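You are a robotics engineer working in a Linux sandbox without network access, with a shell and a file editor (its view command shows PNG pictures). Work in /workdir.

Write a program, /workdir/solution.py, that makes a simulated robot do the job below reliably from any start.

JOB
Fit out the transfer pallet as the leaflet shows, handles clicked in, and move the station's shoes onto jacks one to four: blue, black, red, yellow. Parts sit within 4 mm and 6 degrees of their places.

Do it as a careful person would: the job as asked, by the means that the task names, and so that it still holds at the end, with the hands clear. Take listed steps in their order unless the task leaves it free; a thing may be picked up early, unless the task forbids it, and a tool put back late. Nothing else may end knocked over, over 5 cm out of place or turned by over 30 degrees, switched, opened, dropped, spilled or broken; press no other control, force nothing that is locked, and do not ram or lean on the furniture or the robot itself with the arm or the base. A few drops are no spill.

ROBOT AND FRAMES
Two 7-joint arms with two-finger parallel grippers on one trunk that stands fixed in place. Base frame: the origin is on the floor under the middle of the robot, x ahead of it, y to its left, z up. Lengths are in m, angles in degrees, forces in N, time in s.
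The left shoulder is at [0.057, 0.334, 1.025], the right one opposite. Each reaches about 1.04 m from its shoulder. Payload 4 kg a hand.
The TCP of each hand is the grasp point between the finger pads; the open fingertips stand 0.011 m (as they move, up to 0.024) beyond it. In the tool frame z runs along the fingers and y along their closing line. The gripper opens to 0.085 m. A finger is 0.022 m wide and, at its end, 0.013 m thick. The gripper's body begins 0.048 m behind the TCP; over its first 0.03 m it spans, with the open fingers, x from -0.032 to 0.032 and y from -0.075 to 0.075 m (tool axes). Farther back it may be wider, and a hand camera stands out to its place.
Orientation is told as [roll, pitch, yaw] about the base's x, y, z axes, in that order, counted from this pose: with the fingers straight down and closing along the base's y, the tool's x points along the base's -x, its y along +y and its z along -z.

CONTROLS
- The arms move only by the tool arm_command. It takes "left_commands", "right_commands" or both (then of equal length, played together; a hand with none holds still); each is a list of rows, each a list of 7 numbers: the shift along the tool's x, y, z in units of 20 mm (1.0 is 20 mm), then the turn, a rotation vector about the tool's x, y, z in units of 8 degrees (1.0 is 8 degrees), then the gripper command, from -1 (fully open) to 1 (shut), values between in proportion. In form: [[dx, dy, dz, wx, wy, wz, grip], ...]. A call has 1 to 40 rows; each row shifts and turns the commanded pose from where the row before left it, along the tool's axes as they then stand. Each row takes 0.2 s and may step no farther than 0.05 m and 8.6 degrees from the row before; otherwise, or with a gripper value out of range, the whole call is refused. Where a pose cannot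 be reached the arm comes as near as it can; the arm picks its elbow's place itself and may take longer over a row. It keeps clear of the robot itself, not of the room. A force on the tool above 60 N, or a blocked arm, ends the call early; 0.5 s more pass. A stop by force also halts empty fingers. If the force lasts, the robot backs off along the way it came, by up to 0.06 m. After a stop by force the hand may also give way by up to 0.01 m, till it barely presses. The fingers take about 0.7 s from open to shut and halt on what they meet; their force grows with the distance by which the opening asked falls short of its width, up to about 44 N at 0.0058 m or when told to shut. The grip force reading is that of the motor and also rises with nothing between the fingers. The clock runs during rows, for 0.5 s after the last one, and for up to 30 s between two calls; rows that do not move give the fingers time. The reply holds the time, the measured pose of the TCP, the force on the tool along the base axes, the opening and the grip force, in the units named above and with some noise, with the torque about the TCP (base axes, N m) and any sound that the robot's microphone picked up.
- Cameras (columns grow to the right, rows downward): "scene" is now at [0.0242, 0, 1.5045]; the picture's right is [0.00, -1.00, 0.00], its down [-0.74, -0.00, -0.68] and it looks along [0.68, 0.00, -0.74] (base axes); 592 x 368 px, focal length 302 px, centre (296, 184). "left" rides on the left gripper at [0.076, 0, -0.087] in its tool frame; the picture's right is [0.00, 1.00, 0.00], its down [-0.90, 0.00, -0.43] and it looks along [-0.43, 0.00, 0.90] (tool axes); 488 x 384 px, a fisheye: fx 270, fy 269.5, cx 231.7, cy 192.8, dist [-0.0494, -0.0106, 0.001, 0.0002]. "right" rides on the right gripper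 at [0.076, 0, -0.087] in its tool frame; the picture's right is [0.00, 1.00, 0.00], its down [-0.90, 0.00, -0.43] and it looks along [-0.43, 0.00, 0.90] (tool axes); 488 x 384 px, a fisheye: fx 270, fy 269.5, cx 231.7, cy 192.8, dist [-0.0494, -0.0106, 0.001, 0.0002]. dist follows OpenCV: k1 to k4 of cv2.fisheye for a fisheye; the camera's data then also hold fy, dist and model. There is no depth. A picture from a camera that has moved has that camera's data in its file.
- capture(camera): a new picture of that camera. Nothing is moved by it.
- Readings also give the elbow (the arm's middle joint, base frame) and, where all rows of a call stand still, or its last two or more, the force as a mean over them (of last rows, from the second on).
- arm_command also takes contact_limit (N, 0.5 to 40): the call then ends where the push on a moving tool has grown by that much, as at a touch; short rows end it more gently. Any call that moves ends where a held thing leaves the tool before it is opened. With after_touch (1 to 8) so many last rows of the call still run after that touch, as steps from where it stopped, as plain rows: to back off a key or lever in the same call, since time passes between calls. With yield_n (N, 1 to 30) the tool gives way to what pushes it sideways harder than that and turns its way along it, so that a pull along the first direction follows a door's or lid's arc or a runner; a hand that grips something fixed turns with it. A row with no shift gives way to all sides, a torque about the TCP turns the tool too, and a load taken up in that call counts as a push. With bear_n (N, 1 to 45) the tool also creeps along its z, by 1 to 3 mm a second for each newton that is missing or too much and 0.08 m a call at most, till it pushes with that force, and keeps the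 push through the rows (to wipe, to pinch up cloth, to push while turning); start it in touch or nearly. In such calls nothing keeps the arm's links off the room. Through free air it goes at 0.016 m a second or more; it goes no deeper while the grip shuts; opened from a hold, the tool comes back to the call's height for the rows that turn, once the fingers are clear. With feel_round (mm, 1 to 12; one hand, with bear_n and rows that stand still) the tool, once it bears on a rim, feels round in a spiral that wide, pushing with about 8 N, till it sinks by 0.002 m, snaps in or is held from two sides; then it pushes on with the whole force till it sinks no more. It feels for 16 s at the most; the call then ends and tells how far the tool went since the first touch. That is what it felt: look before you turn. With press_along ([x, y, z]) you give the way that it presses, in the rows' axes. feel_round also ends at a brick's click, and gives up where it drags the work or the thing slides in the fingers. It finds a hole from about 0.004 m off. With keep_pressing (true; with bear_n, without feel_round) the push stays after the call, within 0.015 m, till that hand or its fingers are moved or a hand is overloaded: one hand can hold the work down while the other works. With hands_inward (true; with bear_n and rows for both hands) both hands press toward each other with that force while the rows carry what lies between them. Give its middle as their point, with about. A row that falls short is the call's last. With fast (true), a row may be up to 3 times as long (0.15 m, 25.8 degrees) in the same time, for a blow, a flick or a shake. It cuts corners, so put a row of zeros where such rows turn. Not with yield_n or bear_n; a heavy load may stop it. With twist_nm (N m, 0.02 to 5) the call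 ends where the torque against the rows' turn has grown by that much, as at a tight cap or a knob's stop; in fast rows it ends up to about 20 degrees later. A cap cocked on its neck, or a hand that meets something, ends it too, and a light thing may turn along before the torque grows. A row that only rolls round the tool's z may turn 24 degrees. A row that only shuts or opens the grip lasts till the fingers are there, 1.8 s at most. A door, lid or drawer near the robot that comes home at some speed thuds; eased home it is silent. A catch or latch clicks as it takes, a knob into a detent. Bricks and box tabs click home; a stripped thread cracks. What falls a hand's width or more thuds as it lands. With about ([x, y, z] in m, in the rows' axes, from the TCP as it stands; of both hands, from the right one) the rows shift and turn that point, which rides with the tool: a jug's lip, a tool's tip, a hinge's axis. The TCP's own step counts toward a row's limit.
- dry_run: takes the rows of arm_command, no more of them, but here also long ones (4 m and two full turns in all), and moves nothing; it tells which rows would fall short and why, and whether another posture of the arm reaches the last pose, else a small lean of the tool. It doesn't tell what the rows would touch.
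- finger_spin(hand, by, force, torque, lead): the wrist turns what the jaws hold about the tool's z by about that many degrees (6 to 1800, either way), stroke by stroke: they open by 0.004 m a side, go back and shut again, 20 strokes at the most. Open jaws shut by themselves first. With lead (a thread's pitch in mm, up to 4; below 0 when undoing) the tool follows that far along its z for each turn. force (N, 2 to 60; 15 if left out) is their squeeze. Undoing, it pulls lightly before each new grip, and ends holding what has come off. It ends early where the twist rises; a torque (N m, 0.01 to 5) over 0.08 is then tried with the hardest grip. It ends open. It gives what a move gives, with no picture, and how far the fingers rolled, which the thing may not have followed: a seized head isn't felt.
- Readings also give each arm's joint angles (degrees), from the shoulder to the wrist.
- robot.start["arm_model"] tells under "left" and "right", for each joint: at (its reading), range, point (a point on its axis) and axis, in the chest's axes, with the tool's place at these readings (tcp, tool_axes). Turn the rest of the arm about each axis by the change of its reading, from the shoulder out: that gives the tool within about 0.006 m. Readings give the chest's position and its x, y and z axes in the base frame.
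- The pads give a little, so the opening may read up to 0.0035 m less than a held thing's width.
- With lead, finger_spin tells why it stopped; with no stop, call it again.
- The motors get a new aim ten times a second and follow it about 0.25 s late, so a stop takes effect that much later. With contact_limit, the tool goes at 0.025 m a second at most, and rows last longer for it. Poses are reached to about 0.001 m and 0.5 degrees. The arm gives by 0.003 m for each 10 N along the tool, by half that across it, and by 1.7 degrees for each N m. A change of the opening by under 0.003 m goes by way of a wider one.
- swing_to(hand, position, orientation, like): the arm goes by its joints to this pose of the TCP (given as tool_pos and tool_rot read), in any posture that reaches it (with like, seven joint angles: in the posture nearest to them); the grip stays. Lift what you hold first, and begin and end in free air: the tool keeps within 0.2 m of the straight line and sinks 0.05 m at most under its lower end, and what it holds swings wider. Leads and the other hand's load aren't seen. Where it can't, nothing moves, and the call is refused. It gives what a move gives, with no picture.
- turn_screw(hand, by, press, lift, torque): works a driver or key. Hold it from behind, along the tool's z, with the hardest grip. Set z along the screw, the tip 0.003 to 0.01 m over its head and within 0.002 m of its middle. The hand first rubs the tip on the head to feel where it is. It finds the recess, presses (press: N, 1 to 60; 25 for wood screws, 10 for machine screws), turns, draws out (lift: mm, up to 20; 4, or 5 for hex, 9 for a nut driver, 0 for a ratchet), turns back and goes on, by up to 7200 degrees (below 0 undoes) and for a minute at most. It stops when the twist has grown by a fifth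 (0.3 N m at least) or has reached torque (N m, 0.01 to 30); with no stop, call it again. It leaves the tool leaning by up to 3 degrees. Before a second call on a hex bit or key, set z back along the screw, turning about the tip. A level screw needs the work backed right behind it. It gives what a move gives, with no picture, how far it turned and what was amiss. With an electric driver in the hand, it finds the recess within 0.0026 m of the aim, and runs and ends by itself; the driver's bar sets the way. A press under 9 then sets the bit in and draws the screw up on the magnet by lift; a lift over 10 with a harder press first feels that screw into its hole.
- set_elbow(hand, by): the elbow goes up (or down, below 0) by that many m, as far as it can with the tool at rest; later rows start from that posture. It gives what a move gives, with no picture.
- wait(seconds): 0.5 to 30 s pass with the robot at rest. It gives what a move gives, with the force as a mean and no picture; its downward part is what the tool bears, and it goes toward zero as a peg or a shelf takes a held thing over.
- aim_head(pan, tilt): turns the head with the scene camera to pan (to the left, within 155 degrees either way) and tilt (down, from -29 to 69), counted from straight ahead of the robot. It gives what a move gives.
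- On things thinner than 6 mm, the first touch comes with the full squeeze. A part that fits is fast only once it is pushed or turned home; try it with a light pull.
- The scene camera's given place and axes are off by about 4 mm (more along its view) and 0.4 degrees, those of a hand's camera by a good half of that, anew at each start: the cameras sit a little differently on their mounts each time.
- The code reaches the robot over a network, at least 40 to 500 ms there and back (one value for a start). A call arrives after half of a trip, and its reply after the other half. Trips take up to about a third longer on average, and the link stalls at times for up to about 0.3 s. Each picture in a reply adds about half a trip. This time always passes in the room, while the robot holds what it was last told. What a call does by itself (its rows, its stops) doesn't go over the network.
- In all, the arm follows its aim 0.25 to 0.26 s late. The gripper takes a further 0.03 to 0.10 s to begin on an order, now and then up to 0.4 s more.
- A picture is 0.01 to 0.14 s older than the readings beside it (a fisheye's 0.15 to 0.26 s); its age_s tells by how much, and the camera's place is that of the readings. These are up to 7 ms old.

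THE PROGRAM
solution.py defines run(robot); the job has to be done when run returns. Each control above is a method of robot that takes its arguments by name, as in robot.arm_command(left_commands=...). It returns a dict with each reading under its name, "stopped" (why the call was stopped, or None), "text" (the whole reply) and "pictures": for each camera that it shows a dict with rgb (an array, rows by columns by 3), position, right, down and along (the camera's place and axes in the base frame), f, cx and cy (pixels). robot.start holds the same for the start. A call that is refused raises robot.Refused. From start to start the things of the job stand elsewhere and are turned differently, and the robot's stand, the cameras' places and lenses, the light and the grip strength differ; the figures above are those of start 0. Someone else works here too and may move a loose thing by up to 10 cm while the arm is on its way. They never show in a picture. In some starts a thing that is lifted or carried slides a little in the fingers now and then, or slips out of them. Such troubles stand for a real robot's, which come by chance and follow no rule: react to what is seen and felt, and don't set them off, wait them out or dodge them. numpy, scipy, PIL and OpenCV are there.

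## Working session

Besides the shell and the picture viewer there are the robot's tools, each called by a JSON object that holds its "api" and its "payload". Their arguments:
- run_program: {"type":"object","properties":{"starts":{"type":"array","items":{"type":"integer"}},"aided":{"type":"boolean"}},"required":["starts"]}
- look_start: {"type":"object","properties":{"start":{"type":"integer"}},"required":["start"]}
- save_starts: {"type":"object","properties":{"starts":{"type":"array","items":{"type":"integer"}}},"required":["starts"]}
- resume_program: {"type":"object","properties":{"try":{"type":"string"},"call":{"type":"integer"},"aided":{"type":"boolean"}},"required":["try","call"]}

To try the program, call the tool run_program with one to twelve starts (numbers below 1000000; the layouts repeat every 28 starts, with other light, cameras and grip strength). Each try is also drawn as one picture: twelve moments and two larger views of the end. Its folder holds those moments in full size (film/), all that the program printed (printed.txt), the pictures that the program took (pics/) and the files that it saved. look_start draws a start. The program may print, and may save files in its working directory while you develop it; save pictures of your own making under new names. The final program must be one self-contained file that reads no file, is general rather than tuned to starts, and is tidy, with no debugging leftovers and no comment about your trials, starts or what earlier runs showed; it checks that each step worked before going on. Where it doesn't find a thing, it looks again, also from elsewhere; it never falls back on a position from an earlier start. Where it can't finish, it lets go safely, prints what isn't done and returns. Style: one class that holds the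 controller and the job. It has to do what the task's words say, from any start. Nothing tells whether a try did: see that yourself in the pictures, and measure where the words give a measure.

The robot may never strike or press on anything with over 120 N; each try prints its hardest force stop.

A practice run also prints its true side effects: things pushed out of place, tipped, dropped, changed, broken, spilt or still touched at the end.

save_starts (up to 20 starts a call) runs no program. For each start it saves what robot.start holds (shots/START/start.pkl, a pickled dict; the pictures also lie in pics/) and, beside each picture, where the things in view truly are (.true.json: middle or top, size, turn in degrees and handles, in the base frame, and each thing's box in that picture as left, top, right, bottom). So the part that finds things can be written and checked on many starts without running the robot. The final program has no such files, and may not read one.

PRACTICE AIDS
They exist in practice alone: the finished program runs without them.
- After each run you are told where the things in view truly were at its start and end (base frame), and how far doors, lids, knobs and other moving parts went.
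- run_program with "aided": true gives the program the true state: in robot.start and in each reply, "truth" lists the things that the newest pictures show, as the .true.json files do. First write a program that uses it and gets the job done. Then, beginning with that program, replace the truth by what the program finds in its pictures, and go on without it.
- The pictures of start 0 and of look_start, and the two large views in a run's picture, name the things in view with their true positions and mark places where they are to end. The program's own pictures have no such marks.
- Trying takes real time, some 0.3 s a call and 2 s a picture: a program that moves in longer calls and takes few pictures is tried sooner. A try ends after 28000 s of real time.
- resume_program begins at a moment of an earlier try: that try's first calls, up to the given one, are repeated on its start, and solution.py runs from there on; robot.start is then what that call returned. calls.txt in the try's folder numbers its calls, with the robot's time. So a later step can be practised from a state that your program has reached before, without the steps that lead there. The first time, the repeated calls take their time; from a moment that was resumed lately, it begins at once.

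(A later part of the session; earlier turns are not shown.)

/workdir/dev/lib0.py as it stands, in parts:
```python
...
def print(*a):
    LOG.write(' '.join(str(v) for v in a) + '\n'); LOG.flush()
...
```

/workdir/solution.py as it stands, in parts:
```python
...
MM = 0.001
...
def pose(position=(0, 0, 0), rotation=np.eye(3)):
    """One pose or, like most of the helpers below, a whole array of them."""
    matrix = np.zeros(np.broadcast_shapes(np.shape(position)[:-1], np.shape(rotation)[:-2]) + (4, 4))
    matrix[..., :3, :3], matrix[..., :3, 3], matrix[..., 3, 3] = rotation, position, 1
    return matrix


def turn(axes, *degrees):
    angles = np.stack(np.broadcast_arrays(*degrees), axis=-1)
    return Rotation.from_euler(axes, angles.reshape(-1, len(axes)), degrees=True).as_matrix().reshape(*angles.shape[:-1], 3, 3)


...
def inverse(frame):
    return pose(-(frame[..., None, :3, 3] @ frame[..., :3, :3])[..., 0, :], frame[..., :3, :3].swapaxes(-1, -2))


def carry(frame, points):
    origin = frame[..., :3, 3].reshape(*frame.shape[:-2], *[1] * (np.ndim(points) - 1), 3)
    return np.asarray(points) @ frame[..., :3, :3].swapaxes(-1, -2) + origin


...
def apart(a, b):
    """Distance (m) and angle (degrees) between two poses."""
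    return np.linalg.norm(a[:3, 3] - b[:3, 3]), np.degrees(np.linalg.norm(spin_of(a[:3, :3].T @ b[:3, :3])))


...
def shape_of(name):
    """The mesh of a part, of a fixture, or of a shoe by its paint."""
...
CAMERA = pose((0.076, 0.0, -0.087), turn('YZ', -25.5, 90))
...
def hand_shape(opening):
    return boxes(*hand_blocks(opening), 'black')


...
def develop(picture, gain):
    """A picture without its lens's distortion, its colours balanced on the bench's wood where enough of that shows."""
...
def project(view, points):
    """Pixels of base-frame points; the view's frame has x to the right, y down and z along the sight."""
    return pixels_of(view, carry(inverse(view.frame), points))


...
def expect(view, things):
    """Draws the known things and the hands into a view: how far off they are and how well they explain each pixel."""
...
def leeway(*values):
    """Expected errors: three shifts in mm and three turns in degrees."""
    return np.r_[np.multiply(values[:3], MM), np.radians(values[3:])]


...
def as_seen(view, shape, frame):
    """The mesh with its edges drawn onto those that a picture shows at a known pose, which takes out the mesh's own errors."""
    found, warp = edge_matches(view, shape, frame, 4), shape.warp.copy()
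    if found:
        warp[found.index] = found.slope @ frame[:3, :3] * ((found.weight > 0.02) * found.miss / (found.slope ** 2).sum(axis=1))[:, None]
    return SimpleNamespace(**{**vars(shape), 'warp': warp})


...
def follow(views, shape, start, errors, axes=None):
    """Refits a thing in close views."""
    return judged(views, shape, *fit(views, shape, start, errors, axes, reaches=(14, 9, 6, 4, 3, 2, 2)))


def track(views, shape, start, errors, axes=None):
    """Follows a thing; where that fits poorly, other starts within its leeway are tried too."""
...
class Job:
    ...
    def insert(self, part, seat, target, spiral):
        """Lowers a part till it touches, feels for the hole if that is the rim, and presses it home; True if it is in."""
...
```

```bash
cd /workdir && sed -n 1,300p src/30_vision.py
```

```text
# ---------------------------------------------------------------- pictures

WOOD = np.array([160.0, 130.0, 92.0])


def ramp(value, low, high):
    return np.clip((value - low) / (high - low), 0, 1)


def likenesses(image):
    """For each of the PAINTS, how much each pixel looks like it (0 to 255)."""
    hue, saturation, value = cv2.split(cv2.cvtColor(cv2.GaussianBlur(image, (0, 0), 0.7) / 255, cv2.COLOR_RGB2HSV))

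    def near(centre, full, none):
        return ramp(np.abs((hue - centre + 180) % 360 - 180), none, full)

    lit, pale = ramp(value, 0.06, 0.14), ramp(saturation, 0.36, 0.24)
    dim = ramp(saturation * value, 0.13, 0.08)
    maps = {
        'wood': near(33, 8, 14) * ramp(saturation, 0.22, 0.32) * ramp(saturation, 0.72, 0.62) * ramp(value, 0.15, 0.28),
        'room': np.full_like(hue, 0.75),
        'red': near(355, 12, 20) * ramp(saturation, 0.40, 0.55) * lit,
        'orange': near(17, 8, 13) * ramp(saturation - 0.2 * ramp(hue, 19, 27), 0.32, 0.45) * ramp(value, 0.12, 0.25),
        'yellow': near(43, 8, 13) * ramp(saturation, 0.56, 0.68) * lit,
        'green': near(120, 30, 50) * ramp(saturation, 0.20, 0.38) * lit,
        'mint': near(145, 30, 50) * ramp(saturation, 0.12, 0.24) * lit,
        'blue': near(222, 20, 35) * ramp(saturation, 0.28, 0.45) * ramp(value, 0.03, 0.08),
        'black': dim * ramp(value, 0.34, 0.20),
        'slate': dim * ramp(value, 0.52, 0.40),
        'steel': pale * ramp(value, 0.24, 0.42),
        'grey': pale * ramp(value, 0.14, 0.26),
        'white': pale * ramp(value, 0.24, 0.46)}
    maps['mirror'] = 0.55 + 0.45 * np.maximum(pale, dim)
    maps['paper'] = 1 - maps['wood']
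    maps['navy'] = np.maximum(maps['blue'], maps['black'])
    maps['leather'] = np.max([maps[colour] for colour in SHOE_ORDER], axis=0)
    return np.array([(255 * maps[paint]).astype(np.uint8) for paint in PAINTS])


def woody(image):
    hue, saturation, value = cv2.split(cv2.cvtColor(image / 255, cv2.COLOR_RGB2HSV))
    return (np.abs(hue - 34) < 9) & (saturation > 0.28) & (saturation < 0.58) & (value > 0.25)


def develop(picture, gain):
    """A picture without its lens's distortion, its colours balanced on the bench's wood where enough of that shows."""
    image = picture['rgb'].astype(np.float32)
    lens = np.array([[picture['f'], 0, picture['cx']], [0, picture.get('fy', picture['f']), picture['cy']], [0, 0, 1]])
    valid = np.ones(image.shape[:2], np.uint8)
    wood = woody(image)
    if wood.mean() > 0.04:
        gain = (WOOD / np.median(image[wood], axis=0)).astype(np.float32)
    if 'dist' in picture:
        flat = np.array([[lens[0, 0], 0, 330], [0, lens[0, 0], 225], [0, 0, 1]])
        maps = cv2.fisheye.initUndistortRectifyMap(lens, np.array(picture['dist'], float), np.eye(3), flat, (660, 440), cv2.CV_32FC1)
        image, valid, lens = cv2.remap(image, *maps, cv2.INTER_CUBIC), cv2.remap(valid, *maps, cv2.INTER_NEAREST), flat
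        valid &= cv2.circle(np.zeros_like(valid), (330, 225), int(1.3 * flat[0, 0]), 1, -1)
    image = np.maximum(image, 0) * gain
    valid = cv2.erode(valid, np.ones((5, 5)), borderValue=0) > 0
    patches, labels, sizes, _ = cv2.connectedComponentsWithStats(cv2.erode(woody(image).astype(np.uint8), np.ones((3, 3))))
    bench = np.zeros(valid.shape, np.uint8)
    large = np.isin(labels, [k for k in range(1, patches) if sizes[k, cv2.CC_STAT_AREA] > 150])
    if large.any():
        cv2.fillConvexPoly(bench, cv2.convexHull(cv2.findNonZero(large.astype(np.uint8))), 1)
    return SimpleNamespace(image=image, focal=lens[0, 0], centre=lens[:2, 2], valid=valid, gain=gain,
                           ground=1 - bench, colours=likenesses(image))


def pixels_of(view, local):
    return local[..., :2] / np.maximum(local[..., 2:], 0.002) * view.focal + view.centre.astype(local.dtype)


def project(view, points):
    """Pixels of base-frame points; the view's frame has x to the right, y down and z along the sight."""
    return pixels_of(view, carry(inverse(view.frame), points))


def cells_of(view, local):
    """Flat indices of the pixels that show points of the view's frame; those outside land on its invalid border."""
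    rows, columns = view.valid.shape
    pixels = pixels_of(view, local) + 0.5
    return np.clip(pixels[..., 1], 0, rows - 1).astype(np.int32) * columns + np.clip(pixels[..., 0], 0, columns - 1).astype(np.int32)


def in_sight(view, points, slack=0.004):
    local = carry(inverse(view.frame), points)
    return (local[..., 2] > 0.01) & (local[..., 2] < view.depth.ravel()[cells_of(view, local)] + slack)


def expect(view, things):
    """Draws the known things and the hands into a view: how far off they are and how well they explain each pixel."""
    placed = [(thing.shape, thing.frame) for thing in things if thing.frame is not None] + view.hands
    corners = np.concatenate([carry(inverse(view.frame) @ frame, shape.corners) for shape, frame in placed])
    paints = np.concatenate([shape.paints for shape, _ in placed])
    normals = np.cross(corners[:, 1] - corners[:, 0], corners[:, 2] - corners[:, 0])
    offsets = (normals * corners[:, 0]).sum(axis=1)
    outlines = (16 * pixels_of(view, corners)).astype(np.int32)
    drawn = np.flatnonzero((offsets < 0) & (corners[..., 2].min(axis=1) > 0.004) & (outlines.max(axis=1) > 0).all(axis=1)
                           & (outlines.min(axis=1) < 16 * np.array(view.valid.shape[::-1])).all(axis=1))
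    face = np.full(view.valid.shape, len(corners), np.int32)
    for k in drawn[np.argsort(-corners[drawn, :, 2].max(axis=1))].tolist():
        cv2.fillConvexPoly(face, outlines[k], k, cv2.LINE_4, 4)
    planes = np.r_[normals / np.minimum(offsets, -1e-15)[:, None], [(0, 0, 0.1)]].astype(np.float32)
    across, down = ((np.arange(size, dtype=np.float32) - np.float32(middle)) / np.float32(view.focal)
                    for size, middle in zip(face.shape[::-1], view.centre))
    nearness = planes[:, 0][face] * across + planes[:, 1][face] * down[:, None] + planes[:, 2][face]
    depth = np.maximum(1 / np.maximum(nearness, 0.1), np.r_[corners[..., 2].min(axis=1), 0].astype(np.float32)[face])
    view.depth = cv2.erode(np.where(view.valid, depth, np.float32(0)), np.ones((3, 3)))
    paint = np.where(face < len(corners), np.r_[paints, 0][face], view.ground)
    view.explained = np.take_along_axis(view.colours, paint[None], 0)[0]
    return view


# ---------------------------------------------------------------- finding a thing by its colours

def probed(view, shape, frames):
    """For each pose and probe of a mesh: how much it shows (1 in all for a whole view), how like its paint its pixel
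    is, and how well that pixel is explained already."""
    eye = carry(inverse(frames), view.frame[:3, 3]) - shape.middle
    points = carry((inverse(view.frame) @ frames).astype(np.float32), shape.probes)
    cells = cells_of(view, points)
    weight = shape.shown[(eye @ WAYS.T).argmax(axis=1)] * ((points[..., 2] < view.depth.ravel()[cells] + 0.006) & (points[..., 2] > 0.01))
    return (weight, view.colours.ravel()[cells + shape.probe_paints * view.valid.size] / np.float32(255),
            view.explained.ravel()[cells] / np.float32(255))


def evidence(views, shape, frames):
    """For each pose, how much better the mesh explains the pixels it covers than what is known does."""
    return sum((weight * (like - explained - 0.08)).sum(axis=1) for weight, like, explained in (probed(view, shape, frames) for view in views))


def resemblance(views, shape, frame, paints=PAINTS):
    """How like their paints the mesh's visible patches of these paints are, and how much of them shows."""
    weight, like, _ = np.concatenate([probed(view, shape, frame[None]) for view in views], axis=1)
    weight = weight * np.isin(shape.probe_paints, [PAINTS.index(paint) for paint in paints])
    return (weight * like).sum() / (weight.sum() + 0.002), weight.sum()


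def climb(merit, starts, middle, errors, rounds=(60, 30, 16, 10, 6, 4, 3)):
    """Improves the best of many starting poses by trying ever smaller random changes; returns the best few."""
    chance = np.random.default_rng(len(starts))
    frames, merits = starts, merit(starts)
    for number, keep in enumerate(rounds):
        frames = frames[np.argsort(-merits)[:keep]]
        steps = chance.normal(size=(len(frames), 20 + 8 * number, 6)) * errors * 0.75 ** number
        steps[:, 0] = 0
        centres = carry(frames, middle)[:, None]
        turns = spin(steps[..., 3:].reshape(-1, 3)).reshape(*steps.shape[:2], 3, 3)
        tried = pose(centres + steps[..., :3], turns) @ pose(-centres) @ frames[:, None]
        scores = merit(tried.reshape(-1, 4, 4)).reshape(steps.shape[:2])
        frames, merits = tried[np.arange(len(frames)), scores.argmax(axis=1)], scores.max(axis=1)
    return frames[np.argsort(-merits)]


def clusters(views, paints, grid, spread, count):
    """The places in a grid of points where most views show one of the paints and nothing known accounts for it."""
    votes, voters = np.zeros((2, *grid.shape[:3]), np.float32)
    for view in views:
        fresh = np.maximum(view.colours[[PAINTS.index(paint) for paint in paints]].max(axis=0).astype(np.float32) - view.explained, 0)
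        local = carry(inverse(view.frame), grid)
        cells = cells_of(view, local)
        seen = (local[..., 2] > 0.02) & (local[..., 2] < view.depth.ravel()[cells])
        votes += seen * np.sqrt(cv2.blur(fresh / 255, (5, 5)).ravel()[cells].clip(0, 1))
        voters += seen
    density = gaussian_filter((votes / (voters + 0.7)) ** 4, spread, mode='nearest')
    peaks = (density == maximum_filter(density, 5)) & (density > 0.002)
    return grid[peaks][np.argsort(-density[peaks])[:count]]


# ---------------------------------------------------------------- placing a thing by its edges

def sample(image, pixels):
    return cv2.remap(image, pixels.astype(np.float32), None, cv2.INTER_LINEAR, borderMode=cv2.BORDER_REPLICATE)


def edge_matches(view, shape, frame, reach):
    """Pairs the visible edges of a mesh with edges in the picture that lie within reach pixels across them."""
    eye = carry(inverse(frame), view.frame[:3, 3])
    facing = (np.einsum('ij,ij->i', shape.normals, eye - shape.corners[:, 0]) > 0)[shape.sides]
    index = np.flatnonzero((facing[:, 0] != facing[:, 1]) | (shape.sharp & facing[:, 0]))
    index = index[in_sight(view, carry(frame, shape.edge[index]))]
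    index = index[~hidden(eye, shape.edge[index], shape.corners)]
    if not len(index):
        return None
    points, facing = carry(frame, shape.edge[index] + shape.warp[index]), facing[index]
    near = np.where(facing[:, 0], shape.sides[index, 0], shape.sides[index, 1])
    far = shape.sides[index].sum(axis=1) - near
    pixels = project(view, points)
    along = project(view, points + MM * shape.tangents[index] @ frame[:3, :3].T) - pixels
    normals = unit(along[:, ::-1] * (1, -1))
    inward = project(view, points + 0.05 * (carry(frame, shape.corners[near].mean(axis=1)) - points)) - pixels
    normals *= -np.sign(np.einsum('ij,ij->i', normals, inward) + 1e-12)[:, None]
    offsets = np.arange(-reach - 2, reach + 2.1, 0.5)
    line = pixels[:, None] + offsets[:, None] * normals[:, None]
    profile = sum(sample(view.image, line + side * unit(along)[:, None]) for side in (-1, 0, 1)) / 3
    strength = np.linalg.norm(profile[:, 2:] - profile[:, :-2], axis=2)[:, 3:-3]
    inner, outer = np.zeros((2, *line.shape[:2]))
    for paint in set(shape.paints[near]) | set(shape.paints[far]):
        likeness = sample(view.colours[paint], line) / 255
        inner[shape.paints[near] == paint] = likeness[shape.paints[near] == paint]
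        outer[shape.paints[far] == paint] = likeness[shape.paints[far] == paint]
    beyond = np.where((facing.all(axis=1) & (near != far))[:, None], outer[:, 8:], 1 - inner[:, 8:])
    likely = (0.1 + 0.9 * inner[:, :-8]) * (0.4 + 0.6 * beyond)
    offsets = offsets[4:-4]
    merit = np.sqrt(strength) * likely * np.exp(-0.5 * (offsets / (0.9 * reach)) ** 2)
    merit[:, 1:-1] *= (strength[:, 1:-1] >= strength[:, :-2]) & (strength[:, 1:-1] >= strength[:, 2:])
    best, row = 1 + merit[:, 1:-1].argmax(axis=1), np.arange(len(index))
    before, peak, after = (strength[row, best + k] for k in (-1, 0, 1))
    miss = offsets[best] + np.clip(0.25 * (after - before) / (2 * peak - before - after + 1e-6), -0.25, 0.25)
    slope = np.stack([((project(view, points + 0.1 * MM * axis) - pixels) * normals).sum(axis=1) for axis in np.eye(3)], 1)
    scale = view.focal * MM / np.linalg.norm(points - view.frame[:3, 3], axis=1)
    return SimpleNamespace(index=index, points=points, slope=slope / (0.1 * MM), miss=miss, scale=scale,
                           weight=ramp(peak, 3, 14) * likely[row, best] * (merit[row, best] > 0),
                           length=np.minimum(np.linalg.norm(along, axis=1) / scale, 1))


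def robust(found, reach):
    """Least-squares weights of edge matches. Far ones count less, and so do very close views, where the mesh's own errors show."""
    weight = found.weight * found.length / (1 + (found.miss / max(0.5, 0.35 * reach)) ** 2) ** 1.5
    return weight / (1 + (0.55 * found.scale) ** 4) ** 0.5


def nudged(frame, twist, axes):
    """The frame shifted along and turned about the given axes."""
    return axes @ pose(twist[:3], spin(twist[3:])) @ inverse(axes) @ frame


def twist_rows(found, axes):
    local = found.slope @ axes[:3, :3]
    return np.c_[local, np.cross(carry(inverse(axes), found.points), local)]


def leeway(*values):
    """Expected errors: three shifts in mm and three turns in degrees."""
    return np.r_[np.multiply(values[:3], MM), np.radians(values[3:])]


def fit(views, shape, start, errors, axes=None, reaches=(8, 6, 4, 3, 2, 2)):
    """Moves a mesh onto its edges in the views. Returns the pose and the share of its edges that agree."""
    axes = pose(carry(start, shape.middle)) if axes is None else axes
    frame, twist, agreeing = start, np.zeros(6), 0.0
    for reach in reaches:
        matches = [found for found in (edge_matches(view, shape, frame, reach) for view in views) if found]
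        if not matches:
            return frame, 0.0
        normal, gradient = np.diag(errors ** -2.0), -twist / errors ** 2
        for found in matches:
            rows, weight = twist_rows(found, shifted(axes, axes[:3, :3] @ twist[:3])), robust(found, reach)
            normal, gradient = normal + rows.T * weight @ rows, gradient + rows.T * weight @ found.miss
        twist = twist + np.linalg.solve(normal, gradient)
        frame = nudged(start, twist, axes)
        agreeing = (sum((found.length * np.sqrt(found.weight) * (np.abs(found.miss) < 0.8 + 0.4 * found.scale)).sum() for found in matches)
                    / (5 + sum(found.length.sum() for found in matches)))
    return frame, agreeing


def as_seen(view, shape, frame):
    """The mesh with its edges drawn onto those that a picture shows at a known pose, which takes out the mesh's own errors."""
    found, warp = edge_matches(view, shape, frame, 4), shape.warp.copy()
    if found:
        warp[found.index] = found.slope @ frame[:3, :3] * ((found.weight > 0.02) * found.miss / (found.slope ** 2).sum(axis=1))[:, None]
    return SimpleNamespace(**{**vars(shape), 'warp': warp})


def edge_shift(view, shape, before, after):
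    """By how many pixels a mesh's visible edges move across themselves from one pose to another."""
    found = edge_matches(view, shape, after, 2)
    return np.abs((found.slope * (found.points - carry(before @ inverse(after), found.points))).sum(axis=1) * found.weight).max() if found else 0.0


def calibrate(views, shape, start):
    """Fits a level mesh and the mounting of the cameras together. Returns the mesh's pose and each camera's error."""
    cameras = sorted({view.camera for view in views})
    errors = np.r_[leeway(30, 30, 10, 0.02, 0.02, 5), np.tile(leeway(3, 3, 5, 0.3, 0.3, 0.3), len(cameras)),
                   np.tile(leeway(0.4, 0.4, 0.4, 0.06, 0.06, 0.06), len(views))]
    axes, state = pose(start[:3, 3]), np.zeros(len(errors))
    blocks = np.arange(len(errors)).reshape(-1, 6)
    for reach in (14, 10, 7, 5, 3, 2, 2, 2):
        normal, gradient = np.diag(errors ** -2.0), -state / errors ** 2
        for view, own in zip(views, blocks[1 + len(cameras):]):
            mount, trial = blocks[1 + cameras.index(view.camera)], SimpleNamespace(**vars(view))
            trial.frame = nudged(view.frame, state[mount] + state[own], view.frame)
            found = edge_matches(trial, shape, nudged(start, state[:6], axes), reach)
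            if found:
                rows, weight = np.zeros((len(found.miss), len(errors))), robust(found, reach)
                rows[:, :6] = twist_rows(found, axes)
                rows[:, mount] = rows[:, own] = -twist_rows(found, trial.frame)
                normal, gradient = normal + rows.T * weight @ rows, gradient + rows.T * weight @ found.miss
        state = state + np.linalg.solve(normal, gradient)
    return nudged(start, state[:6], axes), {camera: pose(state[own[:3]], spin(state[own[3:]])) for camera, own in zip(cameras, blocks[1:])}
```

```bash
cd /workdir && python3 - <<'E'
import cv2,numpy as np
r='runs/031_start252/pics/'
ns=['275_right','280_right','284_right','288_right','291_right','294_right','300_left','308_right','312_right']
ims=[cv2.imread(r+n+'.png') for n in ns]
for n,i in zip(ns,ims): cv2.putText(i,n,(5,20),0,0.6,(0,255,255),2)
cv2.imwrite('view/a.png',np.vstack([np.hstack(ims[k:k+3]) for k in (0,3,6)]))
E
cat runs/031_start252/pics/294_right.json; sed -n 1,170p src/35_find.py
```

```text
{"position": [0.722, -0.0643, 0.9922], "right": [0.0043, -1.0, 0.0004], "down": [-0.9967, -0.0043, -0.0818], "along": [0.0818, -0.0, -0.9966], "f": 270.0, "cx": 231.7, "cy": 192.8, "fy": 269.5, "dist": [-0.0494, -0.0106, 0.001, 0.0002], "model": "fisheye", "age_s": 0.208}
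# ---------------------------------------------------------------- searching the bench

TELLTALES = {'shoe': ('red', 'yellow', 'blue', 'white', 'mint'), 'handle': ('orange',), 'rest': ('green',), 'post': ('steel', 'navy')}
SURE, STILL, PLAIN = 0.52, 0.46, 0.72     # least quality of a find; least match of a known thing; a match beyond doubt
CELL = 0.005
PLAN = np.stack(np.meshgrid(np.arange(0.2, 1.4, CELL), np.arange(-1.1, 1.1, CELL), [0.0], indexing='ij'), axis=-1)[:, :, 0]


def plan_cells(points):
    """Where points lie in maps of the room as seen from above."""
    index = ((points[..., :2] - PLAN[0, 0, :2]) / CELL + 0.5).astype(int)
    return index[..., 0].clip(0, PLAN.shape[0] - 1), index[..., 1].clip(0, PLAN.shape[1] - 1)


def under(heights, points):
    """How far the deepest of each set of points lies under a map of heights."""
    return (heights[plan_cells(points)] - points[..., 2]).max(axis=-1).clip(0)


def bench_map(views, height):
    """How far each cell of the plan lies inside the outline of the wooden top."""
    wood = np.zeros(PLAN.shape[:2], np.uint8)
    for view in views:
        cells = cells_of(view, carry(inverse(view.frame), PLAN + UP * height))
        wood |= (view.colours[PAINTS.index('wood')].ravel()[cells] > 200) & view.valid.ravel()[cells]
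    _, labels, sizes, _ = cv2.connectedComponentsWithStats(cv2.morphologyEx(wood, cv2.MORPH_OPEN, np.ones((3, 3))))
    top = (labels == 1 + sizes[1:, cv2.CC_STAT_AREA].argmax()).astype(np.uint8)
    cv2.fillConvexPoly(top, cv2.convexHull(cv2.findNonZero(top)), 1)
    return CELL * (cv2.distanceTransform(top, cv2.DIST_L2, 3) - cv2.distanceTransform(1 - top, cv2.DIST_L2, 3))


def nearest_views(views, point, count=5):
    """The closest views that show the neighbourhood of a point."""
    around = point + 0.02 * WAYS[:75:5]
    showing = [view for view in views if in_sight(view, around).mean() > 0.3]
    return sorted(showing, key=lambda view: np.linalg.norm(view.frame[:3, 3] - point))[:count]


def judged(views, shape, frame, agreeing):
    """A pose, how much of the thing shows, how well colours and edges match, and how sure a find it would be."""
    like, covered = resemblance(views, shape, frame)
    gained = evidence(views, shape, frame[None])[0] / (covered + 0.1)
    return SimpleNamespace(frame=frame, covered=covered, like=like, agreeing=agreeing, match=0.5 * like + 0.5 * agreeing,
                           quality=0.25 * like + 0.25 * gained + 0.5 * agreeing)


def merit_of(found):
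    return found.quality * min(found.covered, 4) ** 0.3


def refine(views, shape, start, reaches=(8, 6, 4, 3, 2, 2)):
    """Fits a resting thing near a pose, and sets it exactly upright if its edges allow that."""
    frame, agreeing = fit(views, shape, start, leeway(6, 6, 6, 8, 8, 8), reaches=reaches)
    if frame[2, 2] > 0.94:
        straight = pose(carry(frame, shape.middle), turn('z', heading(frame))) @ pose(-shape.middle)
        straight, share = fit(views, shape, straight, leeway(3, 3, 3, 0.01, 0.01, 5), reaches=(5, 3, 2, 2))
        if share > agreeing - 0.06:
            frame, agreeing = straight, share
    return judged(views, shape, frame, agreeing)


def follow(views, shape, start, errors, axes=None):
    """Refits a thing in close views."""
    return judged(views, shape, *fit(views, shape, start, errors, axes, reaches=(14, 9, 6, 4, 3, 2, 2)))


def track(views, shape, start, errors, axes=None):
    """Follows a thing; where that fits poorly, other starts within its leeway are tried too."""
    axes = pose(carry(start, shape.middle)) if axes is None else axes
    best = follow(views, shape, start, errors, axes)
    if best.match < PLAIN:
        twists = np.random.default_rng(0).normal(size=(1500, 6)) * errors * 1.5
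        starts = axes @ pose(twists[:, :3], spin(twists[:, 3:])) @ inverse(axes) @ start
        likely = starts[np.argsort(-evidence(views, shape, starts))[:4]]
        other = max((follow(views, shape, frame, errors, axes) for frame in likely), key=merit_of)
        best = other if other.match > best.match + 0.05 and merit_of(other) > merit_of(best) else best
    return best


def hop(fitted, best, shape, errors, tries):
    """Improves a find by fitting it anew from starts that are scattered about the best pose so far."""
    for twist in np.random.default_rng(tries).normal(size=(tries, 6)) * errors * np.resize((1.5, 1, 0.6), (tries, 1)):
        best = max(best, fitted(nudged(best.frame, twist, pose(carry(best.frame, shape.middle)))), key=merit_of)
    return best


def ground_map(fixtures, bench):
    """The height of the bench, or of a fixture's plate on it, under each cell of the plan."""
    heights = np.full(PLAN.shape[:2], bench)
    for fixture in (fixtures[name] for name in ('pallet', 'station', 'rack')):
        feet, local = fixture.shape.vertices[fixture.shape.vertices[:, 2] < -MM, :2], carry(inverse(fixture.frame), PLAN)[..., :2]
        heights[((local > feet.min(axis=0) + CELL) & (local < feet.max(axis=0) - CELL)).all(axis=-1)] = fixture.frame[2, 3]
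    return heights


def buried(shape, frames, ground):
    """For each pose, the share of a part that would be inside the ground; an upright one may stand in a socket."""
    points = carry(frames, shape.probes)
    depths = ground[plan_cells(points)] - points[..., 2] - SOCKET_DEPTH * MM * (frames[..., 2, 2:3] > 0.85)
    return ramp(depths, 0.002, 0.007).mean(axis=-1)


def polish(views, shape, starts, ground):
    """Fits a resting thing that may lie or lean well off some poses. A handle's thin legs hardly show, so they are tried all round its bar."""
    def merit(frames):
        return evidence(views, shape, frames) - 2 * len(views) * buried(shape, frames, ground)

    def fitted(frame):
        seen = refine(views, shape, frame)
        seen.quality -= 2 * buried(shape, seen.frame, ground)
        seen.doubtful = seen.match < PLAIN or seen.quality < SURE
        return seen

    best = max(map(fitted, starts), key=merit_of)
    if best.doubtful:
        frames = climb(merit, np.repeat(starts, 8, axis=0), shape.middle, leeway(6, 6, 6, 7, 7, 7), rounds=(8, 8, 6, 4, 3, 2, 2))
        best = max(best, *map(fitted, frames), key=merit_of)
    if shape is shape_of('handle') and best.frame[2, 2] < 0.9999:
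        rolled = best.frame @ pose((0, 0, BAR_HEIGHT * MM), turn('x', range(20, 360, 20))) @ pose((0, 0, -BAR_HEIGHT * MM))
        best = max([best, *map(fitted, rolled[buried(shape, rolled, ground) < 0.1])], key=merit_of)
    if best.doubtful and best.quality > 0.7 * SURE:
        best = hop(fitted, best, shape, leeway(2, 2, 2, 3, 3, 3), 6)
    return best


def find_fixture(views, name, height, nearest, farthest):
    """A level thing that faces the robot, with its origin at a height and between two distances ahead."""
    shape, telltale = shape_of(name), {'pallet': 'yellow', 'leaflet': 'paper'}.get(name, 'slate')

    def merit(frames):
        return evidence(views, shape, frames)

    def fitted(frame):
        seen = judged(views, shape, *fit(views, shape, frame, leeway(20, 20, 0.2, 0.01, 0.01, 4), reaches=(12, 8, 5, 3, 2)))
        seen.quality *= 0.5 + 0.5 * resemblance(views, shape, seen.frame, [telltale])[0]
        return seen

    places = list(product(np.arange(nearest, farthest, 0.02), np.arange(-0.65, 0.65, 0.03), [height]))
    starts = pose(np.array(places)[:, None], turn('z', np.arange(-20, 21, 10))).reshape(-1, 4, 4)
    starts, found = starts[np.argsort(-merit(starts))], []
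    while len(starts) and len(found) < 6:
        close = np.linalg.norm(starts[:, :3, 3] - starts[0, :3, 3], axis=1) < 0.12
        found.append(fitted(climb(merit, starts[close][:12], shape.middle, leeway(10, 15, 0, 0, 0, 3), rounds=(12, 6, 4, 2, 1, 1))[0]))
        starts = starts[~close]
    return hop(fitted, max(found, key=merit_of), shape, leeway(15, 25, 0, 0, 0, 7), 90 if name == 'leaflet' else 6)


def find_near(views, shape, point, paint, ground):
    """The best few poses, in any attitude, of a thing that shows a paint at about that point."""
    own = shape.probe_paints == PAINTS.index('leather' if paint in SHOE_ORDER else paint)
    outline = shape.vertices[thinned(shape.vertices, 30)]

    def height(frames):
        points = carry(frames, outline)
        return (points[..., 2] - ground[plan_cells(points)]).min(axis=1)

    def merit(frames):
        return evidence(views, shape, frames) - len(views) * (2 * buried(shape, frames, ground) + 0.3 * ramp(height(frames), 0.01, 0.13))

    starts = pose(point, ATTITUDES) @ pose(-shape.probes[own].mean(axis=0))
    spread = 3 + 80 * shape.radius
    return climb(merit, np.r_[starts[::2], shifted(starts, -UP * height(starts)[:, None])], shape.middle, leeway(spread, spread, spread, 9, 9, 9))
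```

View /workdir/view/a.png

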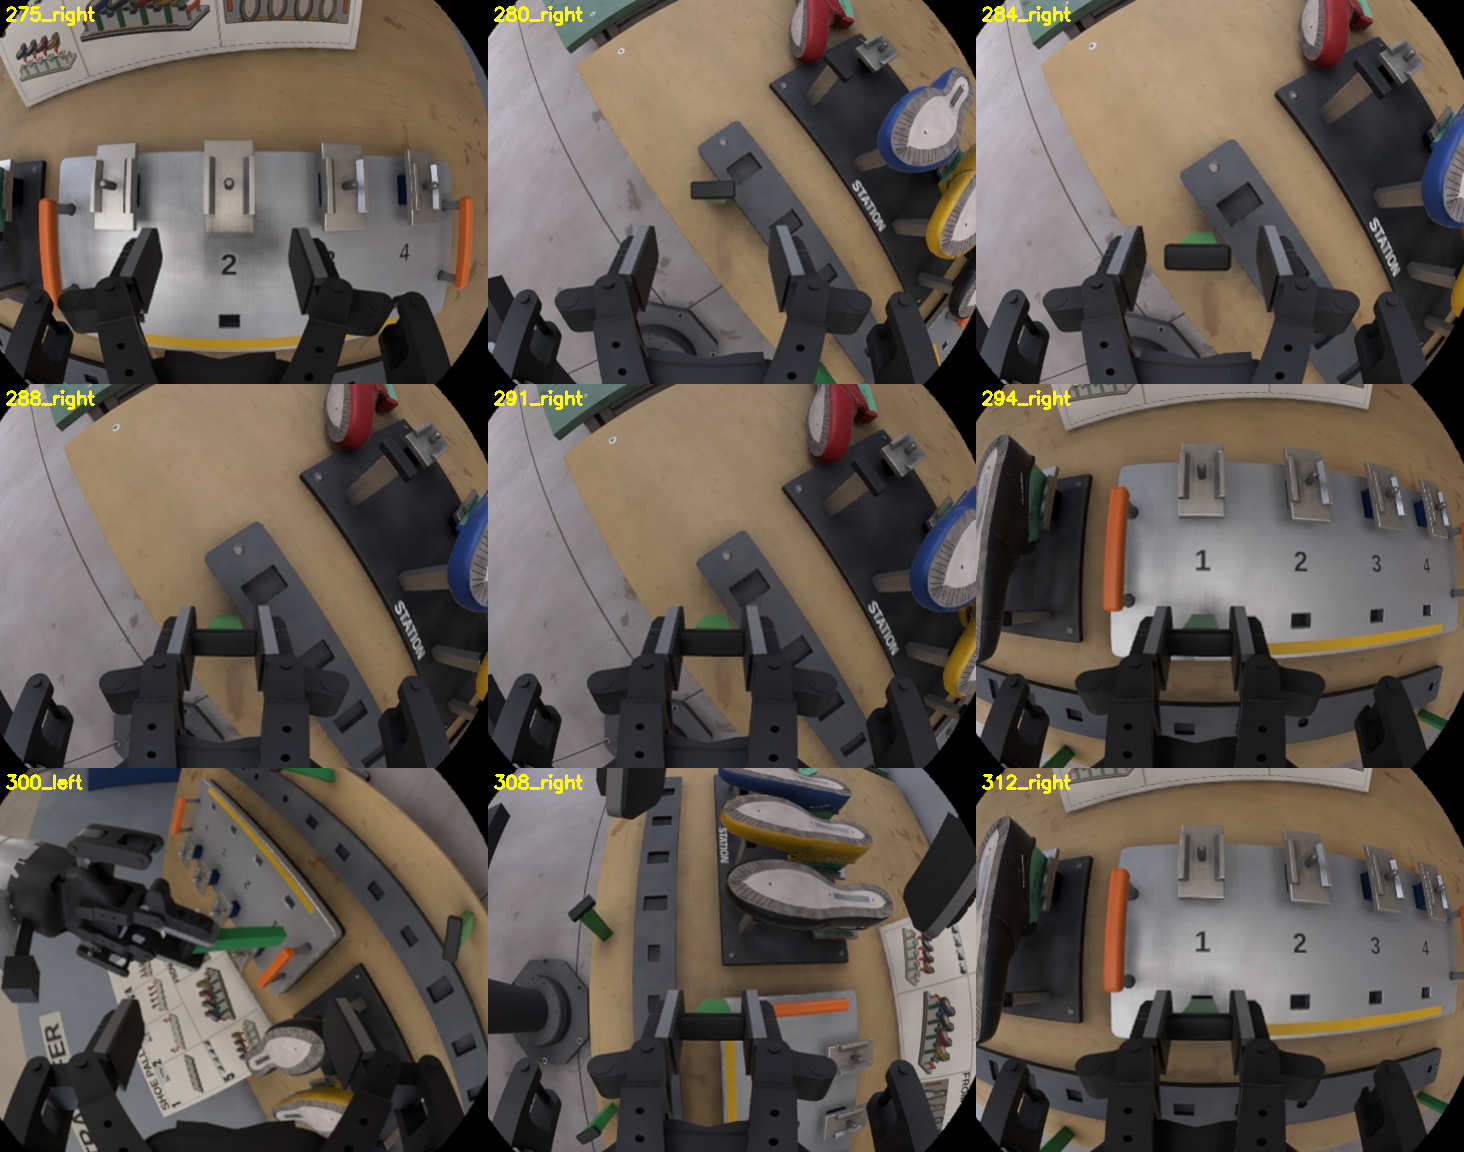

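```bash
cd /workdir && cat dev/common.py && cat > dev/t80.py <<'E'
import sys,json,glob; sys.path.insert(0,'/workdir/dev')
exec(''.join(open(f).read() for f in sorted(glob.glob('/workdir/src/*.py'))) if False else open('/workdir/solution.py').read())
def load(run,n,width=0.029):
    f=glob.glob('/workdir/runs/%s/pics/%03d_*.png'%(run,n))[0]
    p=json.load(open(f[:-3]+'json')); p['rgb']=cv2.imread(f)[...,::-1]
    v=develop(p,np.ones(3,np.float32))
    v.frame=pose(p['position'],Rotation.from_matrix(np.c_[p['right'],p['down'],p['along']]).as_matrix())
    v.tool=v.frame@inverse(CAMERA)
    v.hands=[(hand_shape(round(width/MM)),v.tool)]
    return expect(v,[])
if __name__=='__main__':
    run='031_start252'
    sh=shape_of('rest')
    v=load(run,288)
    start=pose((0.554,0.344,0.74),turn('z',145+90))
    seen=track([v],sh,start,leeway(5,5,3,0.01,0.01,3))
    print('attach',seen.match,seen.like,seen.agreeing)
    hold=inverse(v.tool)@seen.frame
    seeming=as_seen(v,sh,seen.frame)
    for n in (288,291,294,308,312):
        w=load(run,n)
        s=follow([w],seeming,w.tool@hold,leeway(1,1,1,1,1,1))
        px=project(w,carry(w.tool@hold,[(0.0057,0,0.03),(-0.0057,0,0.03)]))
        hsv=cv2.cvtColor(w.image/255,cv2.COLOR_RGB2HSV)
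        print(n,'match %.2f like %.2f agree %.2f'%(s.match,s.like,s.agreeing),np.round(apart(s.frame,w.tool@hold),4),[hsv[int(y),int(x)].round(2) for x,y in px],w.gain.round(2))
E
python3 dev/t80.py
```

```text
import sys,glob,pickle,os,json,time
def text(f):
    s=open(f).read()
    if '@@SHOE@@' in s: s=s.replace('@@SHOE@@',open('/workdir/dev/shoe_table.txt').read().rstrip())
    return s
def srcs(*names):
    g=sys._getframe(1).f_globals
    src='\n'.join(text(f) for f in sorted(glob.glob('/workdir/src/*.py')) if not names or any(n in f for n in names))
    open('/tmp/all.py','w').write(src); exec(compile(src,'/tmp/all.py','exec'),g)
    exec(compile(open('/workdir/dev/draw.py').read(),'draw.py','exec'),g)
def load(f): return pickle.load(open(f,'rb'))
attach 0.8393918182242357 0.9524319286826873 0.726351707765784
288 match 0.87 like 0.95 agree 0.79 [0.     0.0818] [array([36.87,  0.05,  0.15], dtype=float32), array([105.98,   0.41,   0.38], dtype=float32)] [1.07 1.02 0.93]
291 match 0.89 like 0.95 agree 0.82 [1.000e-04 1.316e-01] [array([18.31,  0.07,  0.15], dtype=float32), array([108.43,   0.44,   0.44], dtype=float32)] [1.12 1.07 0.98]
294 match 0.59 like 0.59 agree 0.58 [0.0003 0.137 ] [array([3.23, 0.03, 0.17], dtype=float32), array([127.63,   0.21,   0.42], dtype=float32)] [1.32 1.31 1.28]
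308 match 0.87 like 0.93 agree 0.82 [0.0003 0.2505] [array([24.24,  0.07,  0.18], dtype=float32), array([113.37,   0.44,   0.52], dtype=float32)] [1.24 1.21 1.14]
312 match 0.58 like 0.60 agree 0.57 [1.000e-04 1.385e-01] [array([3.1905e+02, 2.0000e-02, 1.6000e-01], dtype=float32), array([128.47,   0.22,   0.43], dtype=float32)] [1.29 1.29 1.24]
```

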